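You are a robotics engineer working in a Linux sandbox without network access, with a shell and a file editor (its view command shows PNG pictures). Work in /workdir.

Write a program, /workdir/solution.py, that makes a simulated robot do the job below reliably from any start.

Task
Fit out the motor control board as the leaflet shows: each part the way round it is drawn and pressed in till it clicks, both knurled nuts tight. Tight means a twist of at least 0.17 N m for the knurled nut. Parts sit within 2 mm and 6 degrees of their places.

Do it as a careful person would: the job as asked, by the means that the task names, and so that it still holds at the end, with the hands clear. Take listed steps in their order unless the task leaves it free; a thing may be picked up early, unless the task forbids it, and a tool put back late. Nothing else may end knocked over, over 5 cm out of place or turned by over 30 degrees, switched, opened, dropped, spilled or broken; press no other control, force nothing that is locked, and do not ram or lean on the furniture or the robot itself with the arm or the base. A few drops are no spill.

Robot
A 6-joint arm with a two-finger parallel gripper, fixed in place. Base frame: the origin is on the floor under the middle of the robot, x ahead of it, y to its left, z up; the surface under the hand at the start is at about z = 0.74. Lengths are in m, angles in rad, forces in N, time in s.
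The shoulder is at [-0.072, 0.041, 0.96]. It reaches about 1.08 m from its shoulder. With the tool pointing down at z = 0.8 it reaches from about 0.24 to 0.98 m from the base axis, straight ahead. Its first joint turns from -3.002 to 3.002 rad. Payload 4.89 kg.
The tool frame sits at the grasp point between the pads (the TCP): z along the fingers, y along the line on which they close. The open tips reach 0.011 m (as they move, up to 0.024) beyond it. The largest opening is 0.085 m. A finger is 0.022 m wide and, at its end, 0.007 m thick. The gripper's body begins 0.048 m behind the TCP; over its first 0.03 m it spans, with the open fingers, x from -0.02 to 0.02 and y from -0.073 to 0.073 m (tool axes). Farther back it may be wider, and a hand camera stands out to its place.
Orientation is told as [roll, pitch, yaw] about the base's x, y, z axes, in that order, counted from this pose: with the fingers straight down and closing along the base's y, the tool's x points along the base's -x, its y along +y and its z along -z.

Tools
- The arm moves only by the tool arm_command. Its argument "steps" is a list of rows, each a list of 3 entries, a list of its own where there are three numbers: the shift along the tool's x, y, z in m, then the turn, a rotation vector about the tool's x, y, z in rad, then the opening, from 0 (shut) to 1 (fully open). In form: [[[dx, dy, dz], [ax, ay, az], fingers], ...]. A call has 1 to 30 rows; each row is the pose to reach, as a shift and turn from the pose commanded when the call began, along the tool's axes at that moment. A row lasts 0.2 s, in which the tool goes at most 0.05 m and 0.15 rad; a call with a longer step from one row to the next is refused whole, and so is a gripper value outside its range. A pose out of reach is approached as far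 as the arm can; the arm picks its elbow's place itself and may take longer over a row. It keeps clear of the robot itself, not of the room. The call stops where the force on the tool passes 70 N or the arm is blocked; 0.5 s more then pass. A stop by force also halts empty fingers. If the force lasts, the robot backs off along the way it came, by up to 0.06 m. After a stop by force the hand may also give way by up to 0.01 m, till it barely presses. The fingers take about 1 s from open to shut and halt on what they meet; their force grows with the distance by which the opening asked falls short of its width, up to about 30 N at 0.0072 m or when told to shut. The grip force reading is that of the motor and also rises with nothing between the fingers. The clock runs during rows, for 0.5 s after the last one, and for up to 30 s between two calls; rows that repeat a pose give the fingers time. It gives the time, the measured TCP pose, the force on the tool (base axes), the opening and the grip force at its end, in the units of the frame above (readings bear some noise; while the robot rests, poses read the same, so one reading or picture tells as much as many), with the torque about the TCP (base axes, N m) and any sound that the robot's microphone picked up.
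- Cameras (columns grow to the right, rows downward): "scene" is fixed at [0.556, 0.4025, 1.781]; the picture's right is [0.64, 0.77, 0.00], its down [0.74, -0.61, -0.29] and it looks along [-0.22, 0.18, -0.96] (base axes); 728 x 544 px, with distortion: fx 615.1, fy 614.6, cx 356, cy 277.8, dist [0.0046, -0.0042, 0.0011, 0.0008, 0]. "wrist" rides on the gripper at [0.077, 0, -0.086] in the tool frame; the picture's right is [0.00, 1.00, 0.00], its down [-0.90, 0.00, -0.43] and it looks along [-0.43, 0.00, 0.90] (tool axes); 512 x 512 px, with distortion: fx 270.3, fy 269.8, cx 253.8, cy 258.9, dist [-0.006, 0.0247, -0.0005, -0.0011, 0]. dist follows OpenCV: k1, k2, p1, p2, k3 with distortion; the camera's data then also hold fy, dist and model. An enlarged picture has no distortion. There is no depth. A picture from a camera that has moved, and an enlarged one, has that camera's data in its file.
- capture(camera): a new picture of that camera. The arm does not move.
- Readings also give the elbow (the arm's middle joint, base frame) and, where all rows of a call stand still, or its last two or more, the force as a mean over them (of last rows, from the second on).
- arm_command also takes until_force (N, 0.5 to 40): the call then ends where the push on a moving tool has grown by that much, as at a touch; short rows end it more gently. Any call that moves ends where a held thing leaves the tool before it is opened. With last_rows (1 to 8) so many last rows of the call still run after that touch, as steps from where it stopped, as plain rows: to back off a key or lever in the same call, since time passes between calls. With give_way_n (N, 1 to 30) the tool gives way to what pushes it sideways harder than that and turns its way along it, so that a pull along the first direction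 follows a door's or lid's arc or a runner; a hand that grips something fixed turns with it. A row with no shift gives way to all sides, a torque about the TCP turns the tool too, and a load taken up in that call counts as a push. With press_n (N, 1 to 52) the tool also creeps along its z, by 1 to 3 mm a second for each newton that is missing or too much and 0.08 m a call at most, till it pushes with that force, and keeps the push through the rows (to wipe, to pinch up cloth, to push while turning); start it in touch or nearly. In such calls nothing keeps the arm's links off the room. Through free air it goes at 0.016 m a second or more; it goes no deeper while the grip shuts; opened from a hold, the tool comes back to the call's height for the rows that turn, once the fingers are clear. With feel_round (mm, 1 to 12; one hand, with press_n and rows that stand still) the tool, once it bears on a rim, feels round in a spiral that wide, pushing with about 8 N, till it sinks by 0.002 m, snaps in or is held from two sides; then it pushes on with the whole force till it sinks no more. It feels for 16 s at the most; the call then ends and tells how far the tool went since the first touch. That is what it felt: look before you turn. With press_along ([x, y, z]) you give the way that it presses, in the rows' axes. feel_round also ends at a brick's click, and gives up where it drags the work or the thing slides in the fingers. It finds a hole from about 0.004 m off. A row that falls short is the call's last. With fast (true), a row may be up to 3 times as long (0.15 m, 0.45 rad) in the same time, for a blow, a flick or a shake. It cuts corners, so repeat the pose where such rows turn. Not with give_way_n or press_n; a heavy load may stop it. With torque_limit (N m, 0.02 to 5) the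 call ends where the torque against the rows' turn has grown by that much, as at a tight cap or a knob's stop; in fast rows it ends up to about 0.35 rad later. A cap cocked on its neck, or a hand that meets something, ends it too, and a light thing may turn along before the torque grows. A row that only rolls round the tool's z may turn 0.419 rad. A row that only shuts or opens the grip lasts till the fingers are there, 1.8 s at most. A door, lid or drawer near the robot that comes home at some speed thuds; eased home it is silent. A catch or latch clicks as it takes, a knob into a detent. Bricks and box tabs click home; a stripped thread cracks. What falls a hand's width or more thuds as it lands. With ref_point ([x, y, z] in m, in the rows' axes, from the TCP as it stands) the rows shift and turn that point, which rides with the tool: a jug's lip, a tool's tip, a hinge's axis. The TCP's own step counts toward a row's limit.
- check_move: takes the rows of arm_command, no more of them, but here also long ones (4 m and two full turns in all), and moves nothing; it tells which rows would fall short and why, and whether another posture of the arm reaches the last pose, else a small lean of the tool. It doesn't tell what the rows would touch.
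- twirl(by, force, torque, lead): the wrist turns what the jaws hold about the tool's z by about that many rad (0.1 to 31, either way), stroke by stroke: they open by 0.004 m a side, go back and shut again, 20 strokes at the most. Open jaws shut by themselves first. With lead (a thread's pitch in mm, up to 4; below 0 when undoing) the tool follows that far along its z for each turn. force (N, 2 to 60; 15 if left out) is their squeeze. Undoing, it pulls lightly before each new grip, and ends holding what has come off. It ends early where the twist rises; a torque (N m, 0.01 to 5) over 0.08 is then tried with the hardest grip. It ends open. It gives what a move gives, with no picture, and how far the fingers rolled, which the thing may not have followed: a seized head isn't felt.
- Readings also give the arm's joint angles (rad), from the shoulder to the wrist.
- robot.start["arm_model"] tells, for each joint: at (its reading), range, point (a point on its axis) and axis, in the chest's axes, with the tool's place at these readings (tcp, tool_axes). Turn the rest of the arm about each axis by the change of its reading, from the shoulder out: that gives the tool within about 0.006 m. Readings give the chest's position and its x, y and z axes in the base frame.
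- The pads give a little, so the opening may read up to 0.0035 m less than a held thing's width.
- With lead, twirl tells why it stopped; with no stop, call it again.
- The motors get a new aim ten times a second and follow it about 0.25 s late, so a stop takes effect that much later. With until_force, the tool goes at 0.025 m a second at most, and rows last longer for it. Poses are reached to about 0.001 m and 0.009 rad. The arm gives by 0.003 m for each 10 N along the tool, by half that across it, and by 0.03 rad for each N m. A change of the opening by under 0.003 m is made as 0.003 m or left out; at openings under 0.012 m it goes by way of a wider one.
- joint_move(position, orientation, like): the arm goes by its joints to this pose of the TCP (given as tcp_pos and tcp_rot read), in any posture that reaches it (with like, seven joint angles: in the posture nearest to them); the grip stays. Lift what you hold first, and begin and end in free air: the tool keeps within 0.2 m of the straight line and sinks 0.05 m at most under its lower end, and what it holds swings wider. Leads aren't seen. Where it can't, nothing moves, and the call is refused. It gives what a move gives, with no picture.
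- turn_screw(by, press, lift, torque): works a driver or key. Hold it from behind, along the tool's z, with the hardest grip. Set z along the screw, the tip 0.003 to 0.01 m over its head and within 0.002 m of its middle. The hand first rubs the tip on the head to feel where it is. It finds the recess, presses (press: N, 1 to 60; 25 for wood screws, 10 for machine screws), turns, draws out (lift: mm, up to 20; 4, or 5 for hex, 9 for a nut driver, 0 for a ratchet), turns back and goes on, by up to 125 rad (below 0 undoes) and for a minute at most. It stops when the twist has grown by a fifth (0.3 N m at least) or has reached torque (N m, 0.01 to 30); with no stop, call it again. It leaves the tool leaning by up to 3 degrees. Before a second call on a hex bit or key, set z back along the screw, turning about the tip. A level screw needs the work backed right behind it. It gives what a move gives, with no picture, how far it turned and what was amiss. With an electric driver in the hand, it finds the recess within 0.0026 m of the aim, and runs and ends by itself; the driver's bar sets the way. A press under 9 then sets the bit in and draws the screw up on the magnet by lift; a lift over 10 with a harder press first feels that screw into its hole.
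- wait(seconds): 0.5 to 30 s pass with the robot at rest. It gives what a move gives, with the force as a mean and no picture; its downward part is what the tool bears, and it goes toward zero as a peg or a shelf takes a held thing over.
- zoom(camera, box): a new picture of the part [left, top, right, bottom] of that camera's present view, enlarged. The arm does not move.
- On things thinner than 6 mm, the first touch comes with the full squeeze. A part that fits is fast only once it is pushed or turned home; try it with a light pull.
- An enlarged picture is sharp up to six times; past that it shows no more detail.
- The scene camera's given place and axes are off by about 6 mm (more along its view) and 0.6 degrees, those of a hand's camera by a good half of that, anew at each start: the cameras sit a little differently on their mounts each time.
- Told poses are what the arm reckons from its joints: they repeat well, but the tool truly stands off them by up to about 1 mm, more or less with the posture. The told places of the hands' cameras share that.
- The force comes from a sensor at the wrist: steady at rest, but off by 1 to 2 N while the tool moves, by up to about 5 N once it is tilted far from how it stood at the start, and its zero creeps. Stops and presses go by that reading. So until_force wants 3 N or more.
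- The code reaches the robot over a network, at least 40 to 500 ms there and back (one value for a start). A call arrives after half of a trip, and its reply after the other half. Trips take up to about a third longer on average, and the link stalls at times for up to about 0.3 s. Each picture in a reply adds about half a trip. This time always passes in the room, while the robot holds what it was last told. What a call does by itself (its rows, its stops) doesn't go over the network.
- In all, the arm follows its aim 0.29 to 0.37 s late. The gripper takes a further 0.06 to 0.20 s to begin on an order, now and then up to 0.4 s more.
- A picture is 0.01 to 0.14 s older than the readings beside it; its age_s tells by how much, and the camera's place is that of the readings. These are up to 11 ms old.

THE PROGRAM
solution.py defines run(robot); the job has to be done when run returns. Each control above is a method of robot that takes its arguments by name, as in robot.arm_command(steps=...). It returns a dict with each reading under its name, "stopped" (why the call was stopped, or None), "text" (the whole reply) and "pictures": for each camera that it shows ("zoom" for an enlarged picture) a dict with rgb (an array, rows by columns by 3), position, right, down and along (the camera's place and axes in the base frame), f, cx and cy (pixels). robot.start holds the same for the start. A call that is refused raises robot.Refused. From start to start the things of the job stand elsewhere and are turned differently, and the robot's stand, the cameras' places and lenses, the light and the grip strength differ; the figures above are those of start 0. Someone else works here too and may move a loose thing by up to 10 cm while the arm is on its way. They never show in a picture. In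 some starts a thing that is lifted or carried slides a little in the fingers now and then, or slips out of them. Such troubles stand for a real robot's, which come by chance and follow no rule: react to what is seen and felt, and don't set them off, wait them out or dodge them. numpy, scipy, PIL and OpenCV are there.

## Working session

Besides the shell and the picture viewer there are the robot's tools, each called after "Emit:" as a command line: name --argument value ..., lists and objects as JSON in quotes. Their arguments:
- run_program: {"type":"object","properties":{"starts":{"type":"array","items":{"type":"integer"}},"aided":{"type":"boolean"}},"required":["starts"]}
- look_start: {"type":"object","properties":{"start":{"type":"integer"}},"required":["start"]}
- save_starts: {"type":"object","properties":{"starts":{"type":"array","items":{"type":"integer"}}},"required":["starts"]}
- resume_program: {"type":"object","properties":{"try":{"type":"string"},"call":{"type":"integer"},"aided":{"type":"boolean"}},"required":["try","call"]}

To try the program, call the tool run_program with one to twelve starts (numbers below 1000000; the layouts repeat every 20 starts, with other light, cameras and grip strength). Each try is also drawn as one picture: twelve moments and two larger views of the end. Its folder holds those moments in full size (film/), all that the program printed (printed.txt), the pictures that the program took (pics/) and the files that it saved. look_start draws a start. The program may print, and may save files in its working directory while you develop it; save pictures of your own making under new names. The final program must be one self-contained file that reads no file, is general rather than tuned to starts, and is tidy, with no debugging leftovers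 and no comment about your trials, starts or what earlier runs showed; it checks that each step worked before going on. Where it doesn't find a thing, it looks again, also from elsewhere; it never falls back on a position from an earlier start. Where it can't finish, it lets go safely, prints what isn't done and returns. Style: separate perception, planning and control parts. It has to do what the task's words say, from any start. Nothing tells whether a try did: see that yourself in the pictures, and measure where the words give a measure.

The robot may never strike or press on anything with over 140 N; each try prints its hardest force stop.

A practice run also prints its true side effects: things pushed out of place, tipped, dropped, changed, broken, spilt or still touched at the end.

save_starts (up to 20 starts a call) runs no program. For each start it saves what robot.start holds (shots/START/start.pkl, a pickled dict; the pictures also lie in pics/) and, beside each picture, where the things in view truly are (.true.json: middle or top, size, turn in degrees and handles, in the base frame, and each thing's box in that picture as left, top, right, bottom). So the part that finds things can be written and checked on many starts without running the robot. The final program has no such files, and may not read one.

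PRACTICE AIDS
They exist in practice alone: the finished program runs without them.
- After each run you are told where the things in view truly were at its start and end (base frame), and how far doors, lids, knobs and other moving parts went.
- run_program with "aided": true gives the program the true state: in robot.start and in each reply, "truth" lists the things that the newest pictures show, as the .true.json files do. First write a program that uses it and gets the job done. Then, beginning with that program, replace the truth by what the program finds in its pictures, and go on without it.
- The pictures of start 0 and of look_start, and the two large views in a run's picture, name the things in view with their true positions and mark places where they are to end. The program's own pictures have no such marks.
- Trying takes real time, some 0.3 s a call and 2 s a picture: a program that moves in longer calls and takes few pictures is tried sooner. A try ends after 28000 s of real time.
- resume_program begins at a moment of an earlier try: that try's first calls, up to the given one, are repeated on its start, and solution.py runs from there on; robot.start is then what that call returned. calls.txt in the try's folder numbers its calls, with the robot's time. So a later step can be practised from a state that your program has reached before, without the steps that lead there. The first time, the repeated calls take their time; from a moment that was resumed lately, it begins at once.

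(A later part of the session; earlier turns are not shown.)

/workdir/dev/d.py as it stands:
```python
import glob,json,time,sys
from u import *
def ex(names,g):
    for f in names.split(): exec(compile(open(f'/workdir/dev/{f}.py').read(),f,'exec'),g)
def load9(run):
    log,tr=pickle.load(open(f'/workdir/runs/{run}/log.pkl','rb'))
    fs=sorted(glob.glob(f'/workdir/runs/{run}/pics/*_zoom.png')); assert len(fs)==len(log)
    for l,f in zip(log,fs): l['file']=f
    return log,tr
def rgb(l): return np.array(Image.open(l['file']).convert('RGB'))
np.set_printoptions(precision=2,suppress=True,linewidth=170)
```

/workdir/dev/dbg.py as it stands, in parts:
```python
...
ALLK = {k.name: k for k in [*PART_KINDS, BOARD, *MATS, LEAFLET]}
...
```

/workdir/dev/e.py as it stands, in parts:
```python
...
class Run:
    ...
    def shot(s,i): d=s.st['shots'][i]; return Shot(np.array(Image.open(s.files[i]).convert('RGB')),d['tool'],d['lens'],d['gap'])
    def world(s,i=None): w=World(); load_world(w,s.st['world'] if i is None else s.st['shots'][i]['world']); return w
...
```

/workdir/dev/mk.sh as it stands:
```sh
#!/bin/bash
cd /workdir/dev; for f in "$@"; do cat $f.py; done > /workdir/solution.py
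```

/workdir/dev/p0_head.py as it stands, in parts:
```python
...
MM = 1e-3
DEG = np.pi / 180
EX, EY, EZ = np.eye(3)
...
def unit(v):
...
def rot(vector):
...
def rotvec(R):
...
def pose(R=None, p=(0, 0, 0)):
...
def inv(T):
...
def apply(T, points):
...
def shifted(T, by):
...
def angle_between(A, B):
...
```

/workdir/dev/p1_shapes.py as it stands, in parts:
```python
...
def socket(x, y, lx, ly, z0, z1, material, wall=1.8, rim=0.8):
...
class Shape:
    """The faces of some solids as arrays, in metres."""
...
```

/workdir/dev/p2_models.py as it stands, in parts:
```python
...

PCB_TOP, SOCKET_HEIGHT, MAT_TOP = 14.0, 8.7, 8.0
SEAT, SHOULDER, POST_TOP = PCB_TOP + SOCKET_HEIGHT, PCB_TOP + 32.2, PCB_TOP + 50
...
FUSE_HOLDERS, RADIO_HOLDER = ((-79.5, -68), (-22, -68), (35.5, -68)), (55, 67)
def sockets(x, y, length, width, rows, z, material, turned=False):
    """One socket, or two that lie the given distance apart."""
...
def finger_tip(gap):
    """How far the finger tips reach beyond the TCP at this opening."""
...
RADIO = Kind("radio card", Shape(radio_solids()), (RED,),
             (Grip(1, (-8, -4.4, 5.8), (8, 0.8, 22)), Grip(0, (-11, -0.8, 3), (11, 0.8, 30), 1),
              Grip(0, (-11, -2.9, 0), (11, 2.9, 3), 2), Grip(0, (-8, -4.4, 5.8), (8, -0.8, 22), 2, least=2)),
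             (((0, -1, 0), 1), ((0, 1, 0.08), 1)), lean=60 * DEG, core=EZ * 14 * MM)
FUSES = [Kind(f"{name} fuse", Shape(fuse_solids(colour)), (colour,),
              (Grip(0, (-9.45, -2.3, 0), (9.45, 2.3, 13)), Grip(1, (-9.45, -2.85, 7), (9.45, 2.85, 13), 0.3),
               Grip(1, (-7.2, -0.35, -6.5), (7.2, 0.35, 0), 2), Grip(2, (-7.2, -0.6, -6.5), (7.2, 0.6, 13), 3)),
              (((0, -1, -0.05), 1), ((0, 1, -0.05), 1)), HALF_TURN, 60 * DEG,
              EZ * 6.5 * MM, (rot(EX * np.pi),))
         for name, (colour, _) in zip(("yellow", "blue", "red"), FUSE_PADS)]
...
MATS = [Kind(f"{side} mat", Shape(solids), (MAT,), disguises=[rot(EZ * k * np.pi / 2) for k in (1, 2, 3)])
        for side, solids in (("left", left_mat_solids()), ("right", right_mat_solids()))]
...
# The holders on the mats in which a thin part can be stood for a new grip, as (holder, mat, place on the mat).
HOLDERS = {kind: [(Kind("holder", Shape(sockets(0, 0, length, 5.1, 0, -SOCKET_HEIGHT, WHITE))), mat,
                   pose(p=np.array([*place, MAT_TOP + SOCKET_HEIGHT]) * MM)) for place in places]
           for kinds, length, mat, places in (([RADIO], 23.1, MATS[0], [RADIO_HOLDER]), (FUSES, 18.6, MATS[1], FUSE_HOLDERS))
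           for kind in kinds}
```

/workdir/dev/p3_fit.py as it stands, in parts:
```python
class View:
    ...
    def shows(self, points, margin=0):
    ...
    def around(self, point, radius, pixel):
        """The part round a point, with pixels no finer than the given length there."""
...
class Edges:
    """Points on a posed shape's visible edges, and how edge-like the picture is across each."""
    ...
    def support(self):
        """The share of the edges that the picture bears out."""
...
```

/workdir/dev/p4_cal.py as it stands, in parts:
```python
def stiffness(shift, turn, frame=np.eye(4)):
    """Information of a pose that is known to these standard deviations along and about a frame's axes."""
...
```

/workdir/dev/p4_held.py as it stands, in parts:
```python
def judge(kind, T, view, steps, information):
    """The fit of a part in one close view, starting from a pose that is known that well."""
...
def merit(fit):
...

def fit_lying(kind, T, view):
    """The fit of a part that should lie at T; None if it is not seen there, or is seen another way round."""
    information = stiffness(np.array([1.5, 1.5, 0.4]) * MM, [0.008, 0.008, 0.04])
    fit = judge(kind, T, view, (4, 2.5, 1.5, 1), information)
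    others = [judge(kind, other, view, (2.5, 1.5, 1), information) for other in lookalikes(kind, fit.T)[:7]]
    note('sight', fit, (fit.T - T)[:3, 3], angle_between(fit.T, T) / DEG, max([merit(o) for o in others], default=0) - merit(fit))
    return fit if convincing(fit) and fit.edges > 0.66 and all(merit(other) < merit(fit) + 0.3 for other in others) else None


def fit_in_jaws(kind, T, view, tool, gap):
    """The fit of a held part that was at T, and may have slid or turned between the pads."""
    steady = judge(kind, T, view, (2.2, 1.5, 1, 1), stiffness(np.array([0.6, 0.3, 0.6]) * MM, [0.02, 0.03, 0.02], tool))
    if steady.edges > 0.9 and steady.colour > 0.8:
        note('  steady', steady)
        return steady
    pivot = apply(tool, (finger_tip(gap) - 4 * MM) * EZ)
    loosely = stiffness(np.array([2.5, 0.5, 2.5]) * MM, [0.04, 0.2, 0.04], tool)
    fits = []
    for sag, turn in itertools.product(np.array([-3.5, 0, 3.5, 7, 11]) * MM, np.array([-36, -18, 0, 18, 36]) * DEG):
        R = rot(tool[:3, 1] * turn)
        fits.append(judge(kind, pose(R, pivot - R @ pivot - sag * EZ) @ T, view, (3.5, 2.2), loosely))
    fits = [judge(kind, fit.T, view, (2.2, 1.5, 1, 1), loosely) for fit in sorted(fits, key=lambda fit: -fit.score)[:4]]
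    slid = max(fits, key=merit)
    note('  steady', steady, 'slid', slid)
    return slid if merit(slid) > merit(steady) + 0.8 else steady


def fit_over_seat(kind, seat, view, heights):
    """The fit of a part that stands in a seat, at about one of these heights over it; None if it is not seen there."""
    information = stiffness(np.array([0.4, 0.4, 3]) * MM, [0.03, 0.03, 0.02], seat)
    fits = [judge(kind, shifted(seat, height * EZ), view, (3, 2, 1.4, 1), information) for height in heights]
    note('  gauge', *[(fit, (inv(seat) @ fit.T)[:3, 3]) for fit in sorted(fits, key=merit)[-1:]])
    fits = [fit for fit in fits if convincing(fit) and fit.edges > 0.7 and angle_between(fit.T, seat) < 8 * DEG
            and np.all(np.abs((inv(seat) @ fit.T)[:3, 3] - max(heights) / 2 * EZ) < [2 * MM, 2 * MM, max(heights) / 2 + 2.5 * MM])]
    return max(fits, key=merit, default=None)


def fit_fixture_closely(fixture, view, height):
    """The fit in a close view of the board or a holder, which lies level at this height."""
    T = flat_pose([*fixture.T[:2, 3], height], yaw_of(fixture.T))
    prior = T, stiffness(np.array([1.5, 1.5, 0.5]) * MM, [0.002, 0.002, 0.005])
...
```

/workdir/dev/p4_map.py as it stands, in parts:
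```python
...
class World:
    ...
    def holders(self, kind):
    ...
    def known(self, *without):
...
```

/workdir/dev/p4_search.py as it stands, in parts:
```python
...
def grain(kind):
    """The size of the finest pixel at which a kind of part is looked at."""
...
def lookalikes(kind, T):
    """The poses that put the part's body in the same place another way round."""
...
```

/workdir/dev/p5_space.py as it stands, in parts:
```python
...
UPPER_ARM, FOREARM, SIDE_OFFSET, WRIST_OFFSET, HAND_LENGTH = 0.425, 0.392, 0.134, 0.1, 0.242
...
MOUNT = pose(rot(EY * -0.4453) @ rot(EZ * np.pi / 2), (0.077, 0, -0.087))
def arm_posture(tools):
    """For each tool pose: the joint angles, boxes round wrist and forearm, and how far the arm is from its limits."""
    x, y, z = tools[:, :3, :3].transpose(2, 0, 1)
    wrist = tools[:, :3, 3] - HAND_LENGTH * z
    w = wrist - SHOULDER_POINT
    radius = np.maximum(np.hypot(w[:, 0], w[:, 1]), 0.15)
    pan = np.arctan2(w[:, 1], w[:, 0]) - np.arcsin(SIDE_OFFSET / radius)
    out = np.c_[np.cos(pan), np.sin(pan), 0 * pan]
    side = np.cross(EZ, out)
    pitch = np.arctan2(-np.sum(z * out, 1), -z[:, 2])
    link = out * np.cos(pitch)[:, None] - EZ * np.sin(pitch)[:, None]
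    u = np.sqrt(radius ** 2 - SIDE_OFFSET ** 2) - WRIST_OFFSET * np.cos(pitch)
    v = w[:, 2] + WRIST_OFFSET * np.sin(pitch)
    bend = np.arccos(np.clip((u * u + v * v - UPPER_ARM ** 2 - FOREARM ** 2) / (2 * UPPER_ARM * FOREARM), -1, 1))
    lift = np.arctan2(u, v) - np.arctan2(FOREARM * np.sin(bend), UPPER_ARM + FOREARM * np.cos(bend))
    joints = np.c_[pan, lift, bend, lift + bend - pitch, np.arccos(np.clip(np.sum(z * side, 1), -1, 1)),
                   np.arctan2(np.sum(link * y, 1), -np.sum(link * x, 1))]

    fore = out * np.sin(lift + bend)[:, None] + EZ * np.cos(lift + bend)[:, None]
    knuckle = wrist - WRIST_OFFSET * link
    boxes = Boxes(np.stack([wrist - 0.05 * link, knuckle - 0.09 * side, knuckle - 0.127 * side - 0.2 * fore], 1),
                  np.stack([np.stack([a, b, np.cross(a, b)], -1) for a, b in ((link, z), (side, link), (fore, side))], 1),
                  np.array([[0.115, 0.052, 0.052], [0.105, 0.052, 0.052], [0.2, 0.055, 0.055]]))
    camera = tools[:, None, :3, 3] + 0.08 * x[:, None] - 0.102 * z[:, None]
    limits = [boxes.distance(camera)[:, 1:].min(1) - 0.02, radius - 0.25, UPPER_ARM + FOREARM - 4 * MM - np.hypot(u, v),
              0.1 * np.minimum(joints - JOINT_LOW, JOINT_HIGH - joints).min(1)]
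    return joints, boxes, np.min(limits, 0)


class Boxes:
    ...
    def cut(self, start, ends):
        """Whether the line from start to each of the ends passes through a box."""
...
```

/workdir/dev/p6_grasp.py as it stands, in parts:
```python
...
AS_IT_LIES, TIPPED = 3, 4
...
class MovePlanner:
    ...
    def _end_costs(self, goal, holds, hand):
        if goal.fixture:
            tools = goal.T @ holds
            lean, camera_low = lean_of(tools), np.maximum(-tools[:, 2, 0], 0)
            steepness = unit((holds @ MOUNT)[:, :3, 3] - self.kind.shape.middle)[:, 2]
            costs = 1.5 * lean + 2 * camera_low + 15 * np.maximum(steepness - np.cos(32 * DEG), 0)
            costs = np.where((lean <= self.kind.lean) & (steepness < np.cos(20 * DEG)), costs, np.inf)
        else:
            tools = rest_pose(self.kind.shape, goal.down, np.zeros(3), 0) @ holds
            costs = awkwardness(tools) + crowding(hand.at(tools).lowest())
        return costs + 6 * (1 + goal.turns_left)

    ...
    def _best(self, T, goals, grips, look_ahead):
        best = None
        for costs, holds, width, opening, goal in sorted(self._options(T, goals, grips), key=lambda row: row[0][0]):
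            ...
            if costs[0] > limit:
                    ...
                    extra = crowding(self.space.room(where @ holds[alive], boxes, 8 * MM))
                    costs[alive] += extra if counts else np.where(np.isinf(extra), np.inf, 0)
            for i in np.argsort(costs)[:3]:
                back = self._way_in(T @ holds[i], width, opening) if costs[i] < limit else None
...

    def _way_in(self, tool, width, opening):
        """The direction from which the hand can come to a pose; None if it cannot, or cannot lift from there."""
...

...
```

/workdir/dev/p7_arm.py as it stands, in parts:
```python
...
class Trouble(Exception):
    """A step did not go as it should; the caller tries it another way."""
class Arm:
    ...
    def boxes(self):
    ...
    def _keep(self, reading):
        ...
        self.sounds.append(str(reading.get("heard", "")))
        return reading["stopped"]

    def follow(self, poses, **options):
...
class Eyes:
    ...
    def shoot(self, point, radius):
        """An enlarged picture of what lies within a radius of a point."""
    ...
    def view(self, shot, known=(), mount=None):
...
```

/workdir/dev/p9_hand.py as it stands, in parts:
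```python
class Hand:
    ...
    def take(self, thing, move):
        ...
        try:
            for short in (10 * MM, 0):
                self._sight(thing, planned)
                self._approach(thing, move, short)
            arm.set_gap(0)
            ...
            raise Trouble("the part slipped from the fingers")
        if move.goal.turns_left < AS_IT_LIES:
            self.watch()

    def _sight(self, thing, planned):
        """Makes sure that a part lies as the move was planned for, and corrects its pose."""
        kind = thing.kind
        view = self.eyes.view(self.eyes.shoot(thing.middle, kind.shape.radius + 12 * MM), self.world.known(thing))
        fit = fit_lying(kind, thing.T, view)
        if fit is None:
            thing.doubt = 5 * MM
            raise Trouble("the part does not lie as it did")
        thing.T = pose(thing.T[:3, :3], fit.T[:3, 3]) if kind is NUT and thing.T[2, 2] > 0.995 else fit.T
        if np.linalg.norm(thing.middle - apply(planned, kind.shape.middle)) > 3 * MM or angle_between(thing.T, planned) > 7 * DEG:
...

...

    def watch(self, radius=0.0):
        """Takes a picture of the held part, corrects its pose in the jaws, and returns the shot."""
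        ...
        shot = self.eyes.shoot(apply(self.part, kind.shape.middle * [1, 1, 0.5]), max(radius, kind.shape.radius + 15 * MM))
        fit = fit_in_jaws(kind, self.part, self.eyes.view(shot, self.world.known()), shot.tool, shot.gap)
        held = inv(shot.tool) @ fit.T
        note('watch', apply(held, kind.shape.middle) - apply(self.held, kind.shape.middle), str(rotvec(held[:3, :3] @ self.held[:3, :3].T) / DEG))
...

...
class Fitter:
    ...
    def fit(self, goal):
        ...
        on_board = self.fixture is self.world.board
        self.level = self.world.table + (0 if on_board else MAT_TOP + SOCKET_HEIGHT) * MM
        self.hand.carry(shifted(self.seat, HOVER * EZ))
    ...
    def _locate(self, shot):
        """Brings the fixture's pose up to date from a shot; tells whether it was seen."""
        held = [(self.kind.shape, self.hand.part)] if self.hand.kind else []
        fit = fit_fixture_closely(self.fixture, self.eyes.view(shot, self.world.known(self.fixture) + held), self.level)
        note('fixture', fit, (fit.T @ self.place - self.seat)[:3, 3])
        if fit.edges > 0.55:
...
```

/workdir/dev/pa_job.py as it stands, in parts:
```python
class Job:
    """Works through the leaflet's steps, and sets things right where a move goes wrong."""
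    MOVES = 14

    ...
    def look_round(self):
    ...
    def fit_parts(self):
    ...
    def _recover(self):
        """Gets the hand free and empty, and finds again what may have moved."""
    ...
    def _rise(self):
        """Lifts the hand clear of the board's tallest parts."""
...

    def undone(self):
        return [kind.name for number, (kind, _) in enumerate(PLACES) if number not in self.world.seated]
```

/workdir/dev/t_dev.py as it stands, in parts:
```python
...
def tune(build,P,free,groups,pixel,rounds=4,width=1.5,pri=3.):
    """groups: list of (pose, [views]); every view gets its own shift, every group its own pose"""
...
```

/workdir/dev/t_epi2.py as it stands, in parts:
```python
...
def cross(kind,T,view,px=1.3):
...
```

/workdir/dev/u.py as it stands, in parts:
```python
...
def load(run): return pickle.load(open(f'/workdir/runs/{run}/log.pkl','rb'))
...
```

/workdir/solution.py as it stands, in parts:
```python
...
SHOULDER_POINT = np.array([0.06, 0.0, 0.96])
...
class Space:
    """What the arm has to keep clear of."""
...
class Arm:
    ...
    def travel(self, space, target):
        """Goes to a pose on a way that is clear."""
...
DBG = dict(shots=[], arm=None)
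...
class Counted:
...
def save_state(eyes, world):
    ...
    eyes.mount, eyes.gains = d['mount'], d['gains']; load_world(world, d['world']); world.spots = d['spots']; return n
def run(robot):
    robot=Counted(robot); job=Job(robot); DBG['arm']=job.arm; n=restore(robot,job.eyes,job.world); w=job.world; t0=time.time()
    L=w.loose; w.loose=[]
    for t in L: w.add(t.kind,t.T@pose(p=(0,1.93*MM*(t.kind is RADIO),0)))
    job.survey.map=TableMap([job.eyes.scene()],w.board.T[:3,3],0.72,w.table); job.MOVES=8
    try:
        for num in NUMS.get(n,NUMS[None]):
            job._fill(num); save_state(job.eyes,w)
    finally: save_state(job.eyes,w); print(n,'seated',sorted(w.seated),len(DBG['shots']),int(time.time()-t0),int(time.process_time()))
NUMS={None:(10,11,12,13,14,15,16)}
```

```bash
cd /workdir/dev; python3 nv.py 020_start16 | grep -E "^p(13|17|22|26|92) .*====" | cut -c1-420; grep -h twirl ../runs/020_start*/notes.txt | cut -d']' -f2- | cut -c1-170 | awk '{$2=int($2); print}' | sed -e 's/rolled: [0-9.]*//' | sort | uniq -c | sort -rn | head -20; grep -h "^[0-9]* twirl" ../runs/020_start9/texts.txt | cut -c1-420; grep -l crack ../runs/0*/texts.txt; cat > t_body.py <<'E'
import re
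exec(open('/workdir/dev/e.py').read())
ok=[];bad=[]
for f in glob.glob('/workdir/runs/0*/texts.txt'):
    for l in open(f):
        m=re.search(r'joint angles: \[(.*?)\]',l)
        if not m: continue
        j=np.array(m[1].split(','),float); u=UPPER_ARM*np.sin(j[1])+FOREARM*np.sin(j[1]+j[3]); v=UPPER_ARM*np.cos(j[1])+FOREARM*np.cos(j[1]+j[3])
        if 'out of reach' in l: bad.append((f.split('/')[3],l.split()[0],round(u,3),round(v,3),j,re.search(r'\(row.*?\)',l)[0][:90]))
        else: ok.append((u,v))
for b in bad:
    if int(b[0][:3])>8: print(*b)
ok=np.array(ok)
for v in np.arange(-.15,.3,.03):
    s=ok[(ok[:,1]>v)&(ok[:,1]<v+.03)]
    if len(s): print('v %.2f'%v,len(s),np.sort(s[:,0])[:1],np.percentile(s[:,0],2))
E
OMP_NUM_THREADS=1 python3 t_body.py
```

```text
p13 c65 ==== 11 blue fuse lean 50 0 left 4 False 18.90 28.90 32.30 | p14 sight (c2.65 e0.93 t180) [-0.6 0.4 -0.2] 0.65 -0.55 | 
p17 c77 ==== 11 blue fuse lean -45 5 left 4 False 18.90 28.90 32.14 | p18 sight (c1.87 e0.88 t180) [-0.3 0.1 0.4] 0.41 -1.58 | p19 sight (c0.28 e0.59 t179) [0.8 -0. 0.3] 0.49 -1.29 | 
p22 c90 ==== 11 blue fuse lean 29 -21 left 4 False 18.90 28.90 32.84 | p23 sight (c2.51 e0.80 t179) [-0.2 -0.1 -0.5] 0.48 1.32 | 
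p26 c102 ==== 11 blue fuse lean -25 25 left 4 False 18.90 28.90 32.94 | p27 sight (c1.82 e0.87 t180) [-0. -0.2 0.2] 0.23 -1.47 | p28 sight (c1.92 e0.90 t180) [0.3 0.2 0.1] 0.11 -1.35 | gripped 18.90 18.90 [-0.1 -0.1 0.7] | down True 0.09 [-0. 0.1 0.3] | inspect [315. 578.8 748.4] 3 blue fuse (c2.74 e0.96 t87) | 
p92 c361 ==== 13 relay lean -54 60 left 0 False 26.00 36.00 9.08 | p93 sight (c1.66 e0.80 t114) [-0.3 0.1 0.1] 1.77 2.19 | 
      7 twirl 2 fingers  / strokes: 6
      5 twirl 4 fingers  / strokes: 7
      4 twirl 3 fingers  / strokes: 7
      4 twirl 1 fingers  / strokes: 6
      4 twirl 0 fingers  / strokes: 6
      3 twirl 4 fingers  / strokes: 6
      3 twirl 0 fingers  / strokes: 3 / stopped: the twist at the wrist rose to the torque asked for
      2 twirl 2 fingers  / strokes: 7
      2 twirl 2 fingers  / strokes: 4 / stopped: the twist at the wrist rose to the torque asked for
      2 twirl 2 fingers  / strokes: 3 / stopped: the twist at the wrist rose to the torque asked for
      1 twirl 5 fingers  / strokes: 7
      1 twirl 3 fingers  / strokes: 6
      1 twirl 3 fingers  / strokes: 5 / stopped: the twist at the wrist rose to the torque asked for
      1 twirl 3 fingers  / strokes: 4 / stopped: the twist at the wrist rose to the torque asked for
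      1 twirl 2 fingers  / strokes: 5 / stopped: the twist at the wrist rose to the torque asked for
      1 twirl 1 fingers  / strokes: 4 / stopped: the twist at the wrist rose to the torque asked for
      1 twirl 1 fingers  / strokes: 3 / stopped: the twist at the wrist rose to the torque asked for
      1 twirl 0 fingers  / strokes: 7 / stopped: the twist at the wrist rose to the torque asked for
      1 twirl 0 fingers  / strokes: 5 / stopped: the twist at the wrist rose to the torque asked for
      1 twirl 0 fingers  / strokes: 4 / stopped: the twist at the wrist rose to the torque asked for
350 twirl {'by': 25, 'force': 15, 'torque': 0.24, 'lead': 1.0} rows 0 | clock: 718.5 / tcp_pos: [0.5784, 0.4031, 0.8204] / tcp_rot: [0.035, -0.017, -2.182] / contact_force: [-0.3, 0.0, 0.1] / mean force: [-0.1, -0.18, -0.34] / wrist_torque: [-0.01, -0.03, 0.0] / finger_gap: 0.0372 / grasp_force: 0.0 / joint angles: [0.469, 0.602, 0.0, 1.653, 2.258, 1.611, 2.651] / elbow: [0.272, 0.1151, 1.3102] / chest position: [-0.
351 twirl {'by': 25, 'force': 15, 'torque': 0.24, 'lead': 1.0} rows 0 | clock: 783.5 / tcp_pos: [0.5781, 0.4024, 0.8163] / tcp_rot: [0.037, -0.016, -2.176] / contact_force: [-0.2, -0.2, 0.0] / mean force: [-0.01, -0.29, -0.03] / wrist_torque: [0.03, -0.03, 0.01] / finger_gap: 0.0372 / grasp_force: 0.0 / joint angles: [0.469, 0.607, 0.0, 1.658, 2.269, 1.611, 2.646] / elbow: [0.273, 0.1161, 1.3091] / chest position: [-
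352 twirl {'by': 25, 'force': 15, 'torque': 0.24, 'lead': 1.0} rows 0 | clock: 819.7 / tcp_pos: [0.5781, 0.4025, 0.8154] / tcp_rot: [-0.031, -0.021, -0.145] / contact_force: [-0.1, -0.6, 0.1] / mean force: [0.0, -0.43, 0.06] / wrist_torque: [0.05, 0.0, 0.0] / finger_gap: 0.0363 / grasp_force: 0.1 / joint angles: [0.469, 0.609, 0.0, 1.656, 2.265, 1.609, 0.613] / elbow: [0.274, 0.1162, 1.309] / chest position: [-0.0001
378 twirl {'by': 25, 'force': 15, 'torque': 0.24, 'lead': 1.0} rows 0 | clock: 931.2 / tcp_pos: [0.6782, 0.3031, 0.8229] / tcp_rot: [-0.021, -0.012, -2.363] / contact_force: [0.1, -0.4, -0.2] / mean force: [-0.12, -0.25, -0.38] / wrist_torque: [0.04, 0.0, -0.01] / finger_gap: 0.0376 / grasp_force: 0.1 / joint angles: [0.257, 0.661, 0.0, 1.531, 2.171, 1.559, 2.618] / elbow: [0.3111, 0.0731, 1.2951] / chest position: [
379 twirl {'by': 25, 'force': 15, 'torque': 0.24, 'lead': 1.0} rows 0 | clock: 994.4 / tcp_pos: [0.6781, 0.303, 0.8207] / tcp_rot: [-0.024, -0.014, -2.361] / contact_force: [-0.6, -0.1, -0.2] / mean force: [-0.46, -0.07, -0.16] / wrist_torque: [-0.01, -0.08, 0.01] / finger_gap: 0.0376 / grasp_force: 0.0 / joint angles: [0.255, 0.665, 0.0, 1.529, 2.171, 1.557, 2.616] / elbow: [0.312, 0.0729, 1.294] / chest position: [
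380 twirl {'by': 25, 'force': 15, 'torque': 0.24, 'lead': 1.0} rows 0 | clock: 1020.0 / tcp_pos: [0.6781, 0.3031, 0.8206] / tcp_rot: [0.002, 0.03, -0.226] / contact_force: [-0.1, -0.4, 0.1] / mean force: [0.09, -0.37, 0.02] / wrist_torque: [0.04, -0.02, -0.01] / finger_gap: 0.0363 / grasp_force: 0.1 / joint angles: [0.255, 0.665, 0.0, 1.529, 2.169, 1.557, 0.48] / elbow: [0.312, 0.0729, 1.294] / chest position: [-0.00
020_start11 256 0.176 -0.091 [-1.06  0.88  0.    2.66  4.37  1.18  2.8 ] (row 9: the arm would meet the robot's body; short by 0.005 m and 0.0 rad)
020_start11 258 0.176 -0.091 [-1.06  0.88  0.    2.66  4.37  1.18  2.8 ] (row 1: the arm would meet the robot's body; short by 0.004 m and 0.0 rad)
020_start11 259 0.176 -0.092 [-1.06  0.89  0.    2.66  4.37  1.18  2.8 ] (row 5: the arm would meet the robot's body; short by 0.003 m and 0.0 rad)
020_start11 355 0.182 -0.091 [-0.94  0.87  0.    2.65  4.38  1.31  2.92] (row 8: the arm would meet the robot's body; short by 0.005 m and 0.0 rad)
020_start11 357 0.182 -0.091 [-0.94  0.87  0.    2.65  4.38  1.31  2.92] (row 1: the arm would meet the robot's body; short by 0.004 m and 0.0 rad)
020_start11 358 0.182 -0.091 [-0.94  0.87  0.    2.65  4.38  1.31  2.92] (row 5: the arm would meet the robot's body; short by 0.003 m and 0.0 rad)
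016_start9 187 0.816 0.031 [0.13 1.51 0.   0.05 1.7  1.28 2.08] (row 3: joint 3 at its end (1 is at the shoulder)
020_start14 214 0.809 0.115 [0.94 1.42 0.   0.02 0.89 1.94 2.62] (row 9: joint 3 at its end (1 is at the shoulder)
v -0.15 3 [0.39] 0.3938839510650603
v -0.12 154 [0.18] 0.18507243075591773
v -0.09 94 [0.17] 0.23616355838885658
v -0.06 285 [0.17] 0.26980445640917305
v -0.03 483 [0.17] 0.25173786160072614
v 0.00 607 [0.25] 0.34715749102530036
v 0.03 858 [0.21] 0.3654518931871285
v 0.06 2829 [0.28] 0.405699906641264
v 0.09 1524 [0.22] 0.34899399970860157
v 0.12 995 [0.24] 0.3745445139068233
v 0.15 258 [0.31] 0.43215587527344923
v 0.18 123 [0.46] 0.5068598668912003
v 0.21 20 [0.52] 0.5342691411531516
v 0.24 4 [0.68] 0.6819435547541017
```

```bash
cd /workdir/dev; cat > /tmp/h.py <<'E'
exec(open('/workdir/dev/t_tune.py').read())
note=lambda *a:None
G=[]
for name in ('020_start0','020_start11','020_start14','020_start16','020_start6','020_start9','020_start17'):
    r=Run(name); V={}
    for i in range(r.n):
        w=r.world(i); hs=w.holders(FUSES[0]); v=r.view(i,w.known(*[w.fixtures[m] for m in MATS]))
        for k,h in enumerate(hs):
            p=h.T[:3,3]
            if v.shows(p[None],int(14*MM*v.f/np.linalg.norm(p-v.eye)))[0] and np.linalg.norm(p-v.eye)<.24 and all(np.linalg.norm(t.middle-p)>.02 for t in w.loose):
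                f=fit_fixture_closely(h,v,w.table+16.2*MM)
                if f.edges>.9 and f.shown>.25 and f.colour>.5: V.setdefault(k,(f.T,[],w.table))[1].append(v)
    G+=[(name,T,vs[:12],t) for T,vs,t in V.values() if len(vs)>3]
print([(n,len(v)) for n,T,v,t in G])
b=lambda P:[socket(0,0,P['l'],P['w'],-P['h'],0,WHITE,P['a'],P['r'])]
P,st=tune(b,dict(l=18.6,w=5.1,h=8.7,a=1.86,r=.86),list('lwhar'),[(T,v) for n,T,v,t in G],.15*MM)
print([round((s[0][2,3]-g[3])*1e3,1) for s,g in zip(st,G)],[round((s[0][2,3]-.74)*1e3,1) for s,g in zip(st,G)])
E
time OMP_NUM_THREADS=1 python3 /tmp/h.py
```

```text
[('020_start0', 7), ('020_start14', 8), ('020_start16', 4), ('020_start6', 11), ('020_start9', 12), ('020_start17', 4)]
l=19.12 w=5.45 h=8.47 a=1.88 r=0.94
[np.float64(17.5), np.float64(17.0), np.float64(16.9), np.float64(16.8), np.float64(17.7), np.float64(17.9)] [np.float64(17.4), np.float64(16.7), np.float64(16.9), np.float64(17.6), np.float64(17.2), np.float64(17.4)]
real	0m10.976s
user	0m10.557s
sys	0m0.291s
```

```bash
cd /workdir/dev; python3 - <<'E'
import re
def sub(f,a,b,n=1):
    s=open(f).read(); assert s.count(a)>=1,(f,a); assert n==0 or s.count(a)==n,(f,a,s.count(a)); open(f,'w').write(s.replace(a,b))
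sub('p2_models.py',"PCB_TOP, SOCKET_HEIGHT, MAT_TOP = 14.0, 8.7, 8.0","PCB_TOP, SOCKET_HEIGHT, MAT_TOP, HOLDER_TOP = 14.0, 8.7, 8.0, 16.4")
sub('p2_models.py','''Shape(sockets(0, 0, length, 5.1, 0, -SOCKET_HEIGHT, WHITE))), mat,
                   pose(p=np.array([*place, MAT_TOP + SOCKET_HEIGHT]) * MM))''','''Shape([socket(0, 0, length, 5.45, MAT_TOP - HOLDER_TOP, 0, WHITE, 1.9, 0.95)])), mat,
                   pose(p=np.array([*place, HOLDER_TOP]) * MM))''')
sub('p2_models.py',"(([RADIO], 23.1, MATS[0], [RADIO_HOLDER]), (FUSES, 18.6, MATS[1], FUSE_HOLDERS))","(([RADIO], 23.55, MATS[0], [RADIO_HOLDER]), (FUSES, 19.05, MATS[1], FUSE_HOLDERS))")
sub('p9_hand.py',"(0 if on_board else MAT_TOP + SOCKET_HEIGHT)","(0 if on_board else HOLDER_TOP)")
sub('p9_hand.py','''        held = [(self.kind.shape, self.hand.part)] if self.hand.kind else []
        fit = fit_fixture_closely(self.fixture, self.eyes.view(shot, self.world.known(self.fixture) + held), self.level)
''','''        known = self.world.known(self.fixture, *map(self.world.fixtures.get, MATS))
        held = [(self.kind.shape, self.hand.part)] if self.hand.kind else []
        fit = fit_fixture_closely(self.fixture, self.eyes.view(shot, known + held), self.level)
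''')
# held fits
s=open('p4_held.py').read()
a=s.index('def fit_lying'); b=s.index('def fit_over_seat')
s=s[:a]+'''def fit_lying(kind, T, view):
    """The fit of a part that should lie at T, and whether it looks more as if it lay another way round."""
    information = stiffness(np.array([1.5, 1.5, 0.4]) * MM, [0.008, 0.008, 0.04])
    fit = judge(kind, T, view, (4, 2.5, 1.5, 1), information)
    others = [judge(kind, other, view, (2.5, 1.5, 1), information) for other in lookalikes(kind, fit.T)[:7]]
    note('sight', fit, (fit.T - T)[:3, 3], angle_between(fit.T, T) / DEG, max([merit(o) for o in others], default=0) - merit(fit))
    return fit, any(merit(other) > merit(fit) + 0.5 for other in others)


def level_edge_support(kind, T, view):
    """How well the picture bears out those edges of a held part that a slide in the jaws would displace."""
    pixel = 1.3 * grain(kind)
    edges = Edges(kind.shape, T, view.around(apply(T, kind.shape.middle), kind.shape.radius + 9 * pixel, pixel))
    edges.weight = edges.weight * edges.across[:, 1] ** 2
    return edges.support()


def fit_in_jaws(kind, T, view, tool, gap, leeway):
    """The fit of a held part that was at T, to within the leeway.

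    One picture tells little of depth and of a turn between the pads, so these are kept unless the part has clearly slid.
    """
    middle = apply(T, kind.shape.middle)
    sight, closing = unit(middle - view.eye), tool[:3, 1]
    firmly = stiffness(leeway * np.array([1, 0.6, 0.4]), leeway * np.array([33, 13, 33]),
                       pose(np.c_[np.cross(closing, sight), closing, sight]))
    still = judge(kind, T, view, (2.2, 1.5, 1, 1), firmly)
    if np.linalg.norm(apply(still.T, kind.shape.middle) - middle) < 3 * leeway and level_edge_support(kind, still.T, view) > 0.6:
        note('  steady', still)
        return still

    def worth(fit):
        return merit(fit) - 2.5 * angle_between(fit.T, T) - 40 * np.linalg.norm(apply(fit.T, kind.shape.middle) - middle)

    pivot = apply(tool, (finger_tip(gap) - 4 * MM) * EZ)
    loosely = stiffness(np.array([1.2, 1.2, 3]) * MM, 1) + stiffness(np.array([1, 0.5 * MM, 1]), [0.03, 0.08, 0.03], tool)
    fits = []
    for sag, turn in itertools.product(np.array([-3.5, 0, 3.5, 7, 11]) * MM, np.arange(-36, 37, 12) * DEG):
        R = rot(closing * turn)
        fits.append(judge(kind, pose(R, pivot - R @ pivot - sag * EZ) @ T, view, (3.5, 2.2), loosely))
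    fits = [judge(kind, fit.T, view, (2.2, 1.5, 1, 1), loosely) for fit in sorted(fits, key=worth)[-5:]]
    slid = max(fits, key=worth)
    note('  steady', still, 'slid', slid)
    return slid if worth(slid) > worth(still) - 0.15 else still


'''+s[b:]
open('p4_held.py','w').write(s)
sub('p9_hand.py','''            for short in (10 * MM, 0):
                self._sight(thing, planned)
''','''            for short in (10 * MM, 0):
                self._sight(thing, planned, short > 0, move.goal.turns_left < AS_IT_LIES)
''')
sub('p9_hand.py','''    def _sight(self, thing, planned):
        """Makes sure that a part lies as the move was planned for, and corrects its pose."""
        kind = thing.kind
        view = self.eyes.view(self.eyes.shoot(thing.middle, kind.shape.radius + 12 * MM), self.world.known(thing))
        fit = fit_lying(kind, thing.T, view)
        if fit is None:
            thing.doubt = 5 * MM
            raise Trouble("the part does not lie as it did")
''','''    def _sight(self, thing, planned, from_afar, way_round_matters):
        """Makes sure that a part lies as the move was planned for, and corrects its pose.

        From near by, the fingers may shade the part too much for that.
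        """
        kind = thing.kind
        view = self.eyes.view(self.eyes.shoot(thing.middle, kind.shape.radius + 12 * MM), self.world.known(thing))
        fit, turned = fit_lying(kind, thing.T, view)
        seen = fit.edges > 0.66 and fit.colour > 0.6
        if (turned and way_round_matters) if seen else (from_afar and fit.shown > 0.03):
            thing.doubt = 5 * MM
            raise Trouble("the part does not lie as it did")
        if not seen:
            return
''')
sub('p9_hand.py','''        if move.goal.turns_left < AS_IT_LIES:
            self.watch()
''','''        if move.goal.turns_left < AS_IT_LIES:
            self.watch(leeway=0.6 * MM)
''')
sub('p9_hand.py',"def watch(self, radius=0.0):","def watch(self, radius=0.0, leeway=0.2 * MM):")
sub('p9_hand.py',"shot.tool, shot.gap)\n","shot.tool, shot.gap, leeway)\n")
sub('p5_space.py',"radius - 0.25, UPPER_ARM","radius - 0.25, u - 0.2, UPPER_ARM")
sub('p7_arm.py','''        return reading["stopped"]
''','''        return reading["stopped"] or ("a pose is out of reach" if "out of reach" in reading["text"] else None)
''')
sub('p6_grasp.py',"costs = 1.5 * lean + 2 * camera_low + 15","costs = 1.5 * lean + (2 if goal.turns_left < 0 else 6) * camera_low + 15")
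sub('p6_grasp.py','''                    costs[alive] += extra if counts else np.where(np.isinf(extra), np.inf, 0)
''','''                    costs[alive] += extra + 3 * self._hidden(where, holds[alive]) if counts else np.where(np.isinf(extra), np.inf, 0)
''')
sub('p6_grasp.py','''    def _way_in(self''','''    def _hidden(self, T, holds):
        """Whether something stands between the part at T and the hand camera."""
        return self.space.boxes.cut(apply(T, self.kind.shape.middle), (T @ holds @ MOUNT)[:, :3, 3])

    def _way_in(self''')
E
cat > t_epi3.py <<'E'
exec(open('/workdir/dev/e.py').read())
last=[]
def note(*a): last[:]=a
E=pickle.load(open('epi.pkl','rb')); runs={}; N=0; import collections; S=collections.defaultdict(list); rng=np.random.default_rng(0)
for e in E:
    r=runs.setdefault(e['run'],None) or Run(e['run']); runs[e['run']]=r; k=ALLK[e['kind']]; H=e['held']; key=e['kind'].split()[-1]+(' edge' if ' 5.70 ' in e['head'] else '')
    for n,(i,pushed) in enumerate(e['watch']):
        if pushed: break
        v=r.view(i); sh=r.shot(i); tool=sh.tool; T=tool@H
        f=fit_in_jaws(k,T,v,tool,sh.gap,(.2 if n else .6)*MM); N+=1
        H2=inv(tool)@f.T; d=(apply(f.T,k.shape.middle)-apply(T,k.shape.middle))*1e3; w=rotvec(H2[:3,:3]@H[:3,:3].T)/DEG
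        if len(last)>2: print(e['run'],'p%d'%(i+1),e['head'][:34],n,'e %.2f'%f.edges,'still' if f is last[1] else 'slid',d,w,e['out'])
        H=H2
        if n==1 and rng.random()<.5:
            s=rng.uniform(1.5,7); g=fit_in_jaws(k,shifted(f.T,EZ*s*MM),v,tool,sh.gap,.2*MM); d=(apply(g.T,k.shape.middle)-apply(f.T,k.shape.middle))*1e3
            S[key].append([np.hypot(*d[:2]),abs(d[2]),angle_between(g.T,f.T)/DEG])
print(N)
for key in sorted(S): a=np.array(S[key]); print(key,len(a),'median',np.median(a,0),'max',a.max(0),'n>1.2:',(a[:,0]>1.2).sum())
E
time OMP_NUM_THREADS=1 python3 t_epi3.py 2>&1 | cut -c1-200
```

```text
017_start7 p22 1 motor driver lean 35 -47 left 1  1 e 0.91 slid [-0.01 -0.84 -1.28] [-0.33  0.58 -0.05] 
020_start14 p68 13 relay lean 0 -0 left -1 True 26 2 e 0.99 slid [-0.1  -0.66 -1.87] [-0.1  -1.38 -0.38] snap
020_start16 p112 14 fan bridge lean -10 -10 left -1 2 e 0.97 slid [-0.09 -0.62 -3.02] [-0.08  3.53 -0.1 ] 
020_start6 p66 13 relay lean 0 -0 left -1 True 26 0 e 0.87 slid [-1.57 -0.57 -1.69] [-0.15  0.63  0.05] snap
020_start9 p48 12 red fuse lean 46 -40 left 0 Tru 2 e 1.00 slid [ 0.04 -0.03 -0.67] [ 0.21 10.74 -0.24] 
515
block 20 median [0.28 0.25 0.34] max [1.42 1.98 1.41] n>1.2: 1
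bridge 2 median [0.14 0.09 0.35] max [0.22 0.12 0.61] n>1.2: 0
card 5 median [0.22 0.42 0.35] max [0.51 0.73 0.48] n>1.2: 0
driver 19 median [0.16 0.37 0.2 ] max [0.63 1.08 0.51] n>1.2: 0
fuse 17 median [0.33 0.17 1.41] max [ 5.94  2.5  13.1 ] n>1.2: 3
fuse edge 6 median [0.19 0.22 0.95] max [0.32 0.38 3.58] n>1.2: 0
nut 9 median [0.33 0.38 1.87] max [1.11 1.48 4.67] n>1.2: 0
relay 6 median [0.14 0.47 0.5 ] max [0.35 0.58 1.51] n>1.2: 0
real	0m52.753s
user	0m52.600s
sys	0m0.140s
```

```bash
cd /workdir/dev; python3 - <<'E'
def sub(f,a,b,n=1):
    s=open(f).read(); assert s.count(a)>=1,(f,a); assert n==0 or s.count(a)==n,(f,a,s.count(a)); open(f,'w').write(s.replace(a,b))
sub('pa_job.py',"MOVES = 14","MOVES = 20")
sub('pa_job.py','''    def undone(self):
''','''    def withdraw(self):
        """Puts down whatever is still in the hand, and takes the hand away from the work."""
        arm = self.arm
        for _ in range(3):
            if self.hand.kind:
                with suppress(Trouble):
                    self._recover()
        with suppress(Trouble):
            self._rise()
            inward = unit((SHOULDER_POINT - arm.tool[:3, 3]) * [1, 1, 0])
            arm.travel(Space(self.world), shifted(arm.tool, 0.08 * (inward + EZ)))

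    def undone(self):
''')
open('pb_run.py','w').write('''

def run(robot):
    job = Job(robot)
    try:
        job.look_round()
        job.fit_parts()
    except Trouble as trouble:
        print(f"Stopped, since {trouble}.")
    job.withdraw()
    undone = job.undone()
    print(f"Not fitted: {', '.join(undone)}." if undone else "All parts are home and both nuts are tight.")
''')
open('xf.py','w').write('''
_run=run; _init=Job.__init__
def _i(self,robot): _init(self,robot); DBG['arm']=self.arm; DBG['job']=self
Job.__init__=_i
def run(robot):
    t0=time.time()
    try: _run(Counted(robot))
    finally:
        job=DBG['job']; save_state(job.eyes,job.world); print('pics',len(DBG['shots']),'real',int(time.time()-t0),'cpu',int(time.process_time()))
''')
E
sed -n 1,83p p0_head.py; ./mk.sh $(cat base.txt) pb_run dbg xf; python3 -c "
import ast;ast.parse(open('/workdir/solution.py').read())"
```

```text
"""Fit out the motor control board as its leaflet shows.

The file has five parts: geometry helpers, shape models, perception, planning and control.
Lengths are in metres, except in the model tables, which are in millimetres.
"""
import itertools
from contextlib import suppress
from dataclasses import dataclass, field
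from functools import cache, cached_property

import cv2
import numpy as np
from scipy import ndimage
from scipy.optimize import least_squares
from scipy.spatial.transform import Rotation

MM = 1e-3
DEG = np.pi / 180
EX, EY, EZ = np.eye(3)
DOWN = np.diag([-1.0, 1.0, -1.0])
TABLE_HEIGHT = 0.74


# ======================================================================================
# Geometry helpers. A pose is a 4 x 4 matrix.
# ======================================================================================

def unit(v):
    v = np.asarray(v, float)
    return v / np.maximum(np.linalg.norm(v, axis=-1, keepdims=True), 1e-12)


def rot(vector):
    return cv2.Rodrigues(np.asarray(vector, float).reshape(3, 1))[0]


def rotvec(R):
    return Rotation.from_matrix(R).as_rotvec()


def pose(R=None, p=(0, 0, 0)):
    T = np.eye(4)
    if R is not None:
        T[:3, :3] = R
    T[:3, 3] = p
    return T


def inv(T):
    return pose(T[:3, :3].T, -T[:3, :3].T @ T[:3, 3])


def apply(T, points):
    return np.asarray(points) @ T[:3, :3].T + T[:3, 3]


def shifted(T, by):
    return pose(T[:3, :3], T[:3, 3] + by)


def flat_pose(p, yaw):
    return pose(rot(EZ * yaw), p)


def yaw_of(T):
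    return np.arctan2(T[1, 0], T[0, 0])


def angle_between(A, B):
    return np.arccos(np.clip((np.sum(A[:3, :3] * B[:3, :3]) - 1) / 2, -1, 1))


def distance_between(A, B):
    return np.linalg.norm(A[:3, 3] - B[:3, 3])


def turn_onto(a, b):
    """The smallest rotation that takes direction a onto direction b."""
    axis = np.cross(a, b)
    if np.linalg.norm(axis) < 1e-9:
        axis = np.cross(a, EX if abs(a[0]) < 0.9 else EY)
    return rot(unit(axis) * np.arccos(np.clip(unit(a) @ unit(b), -1, 1)))
```

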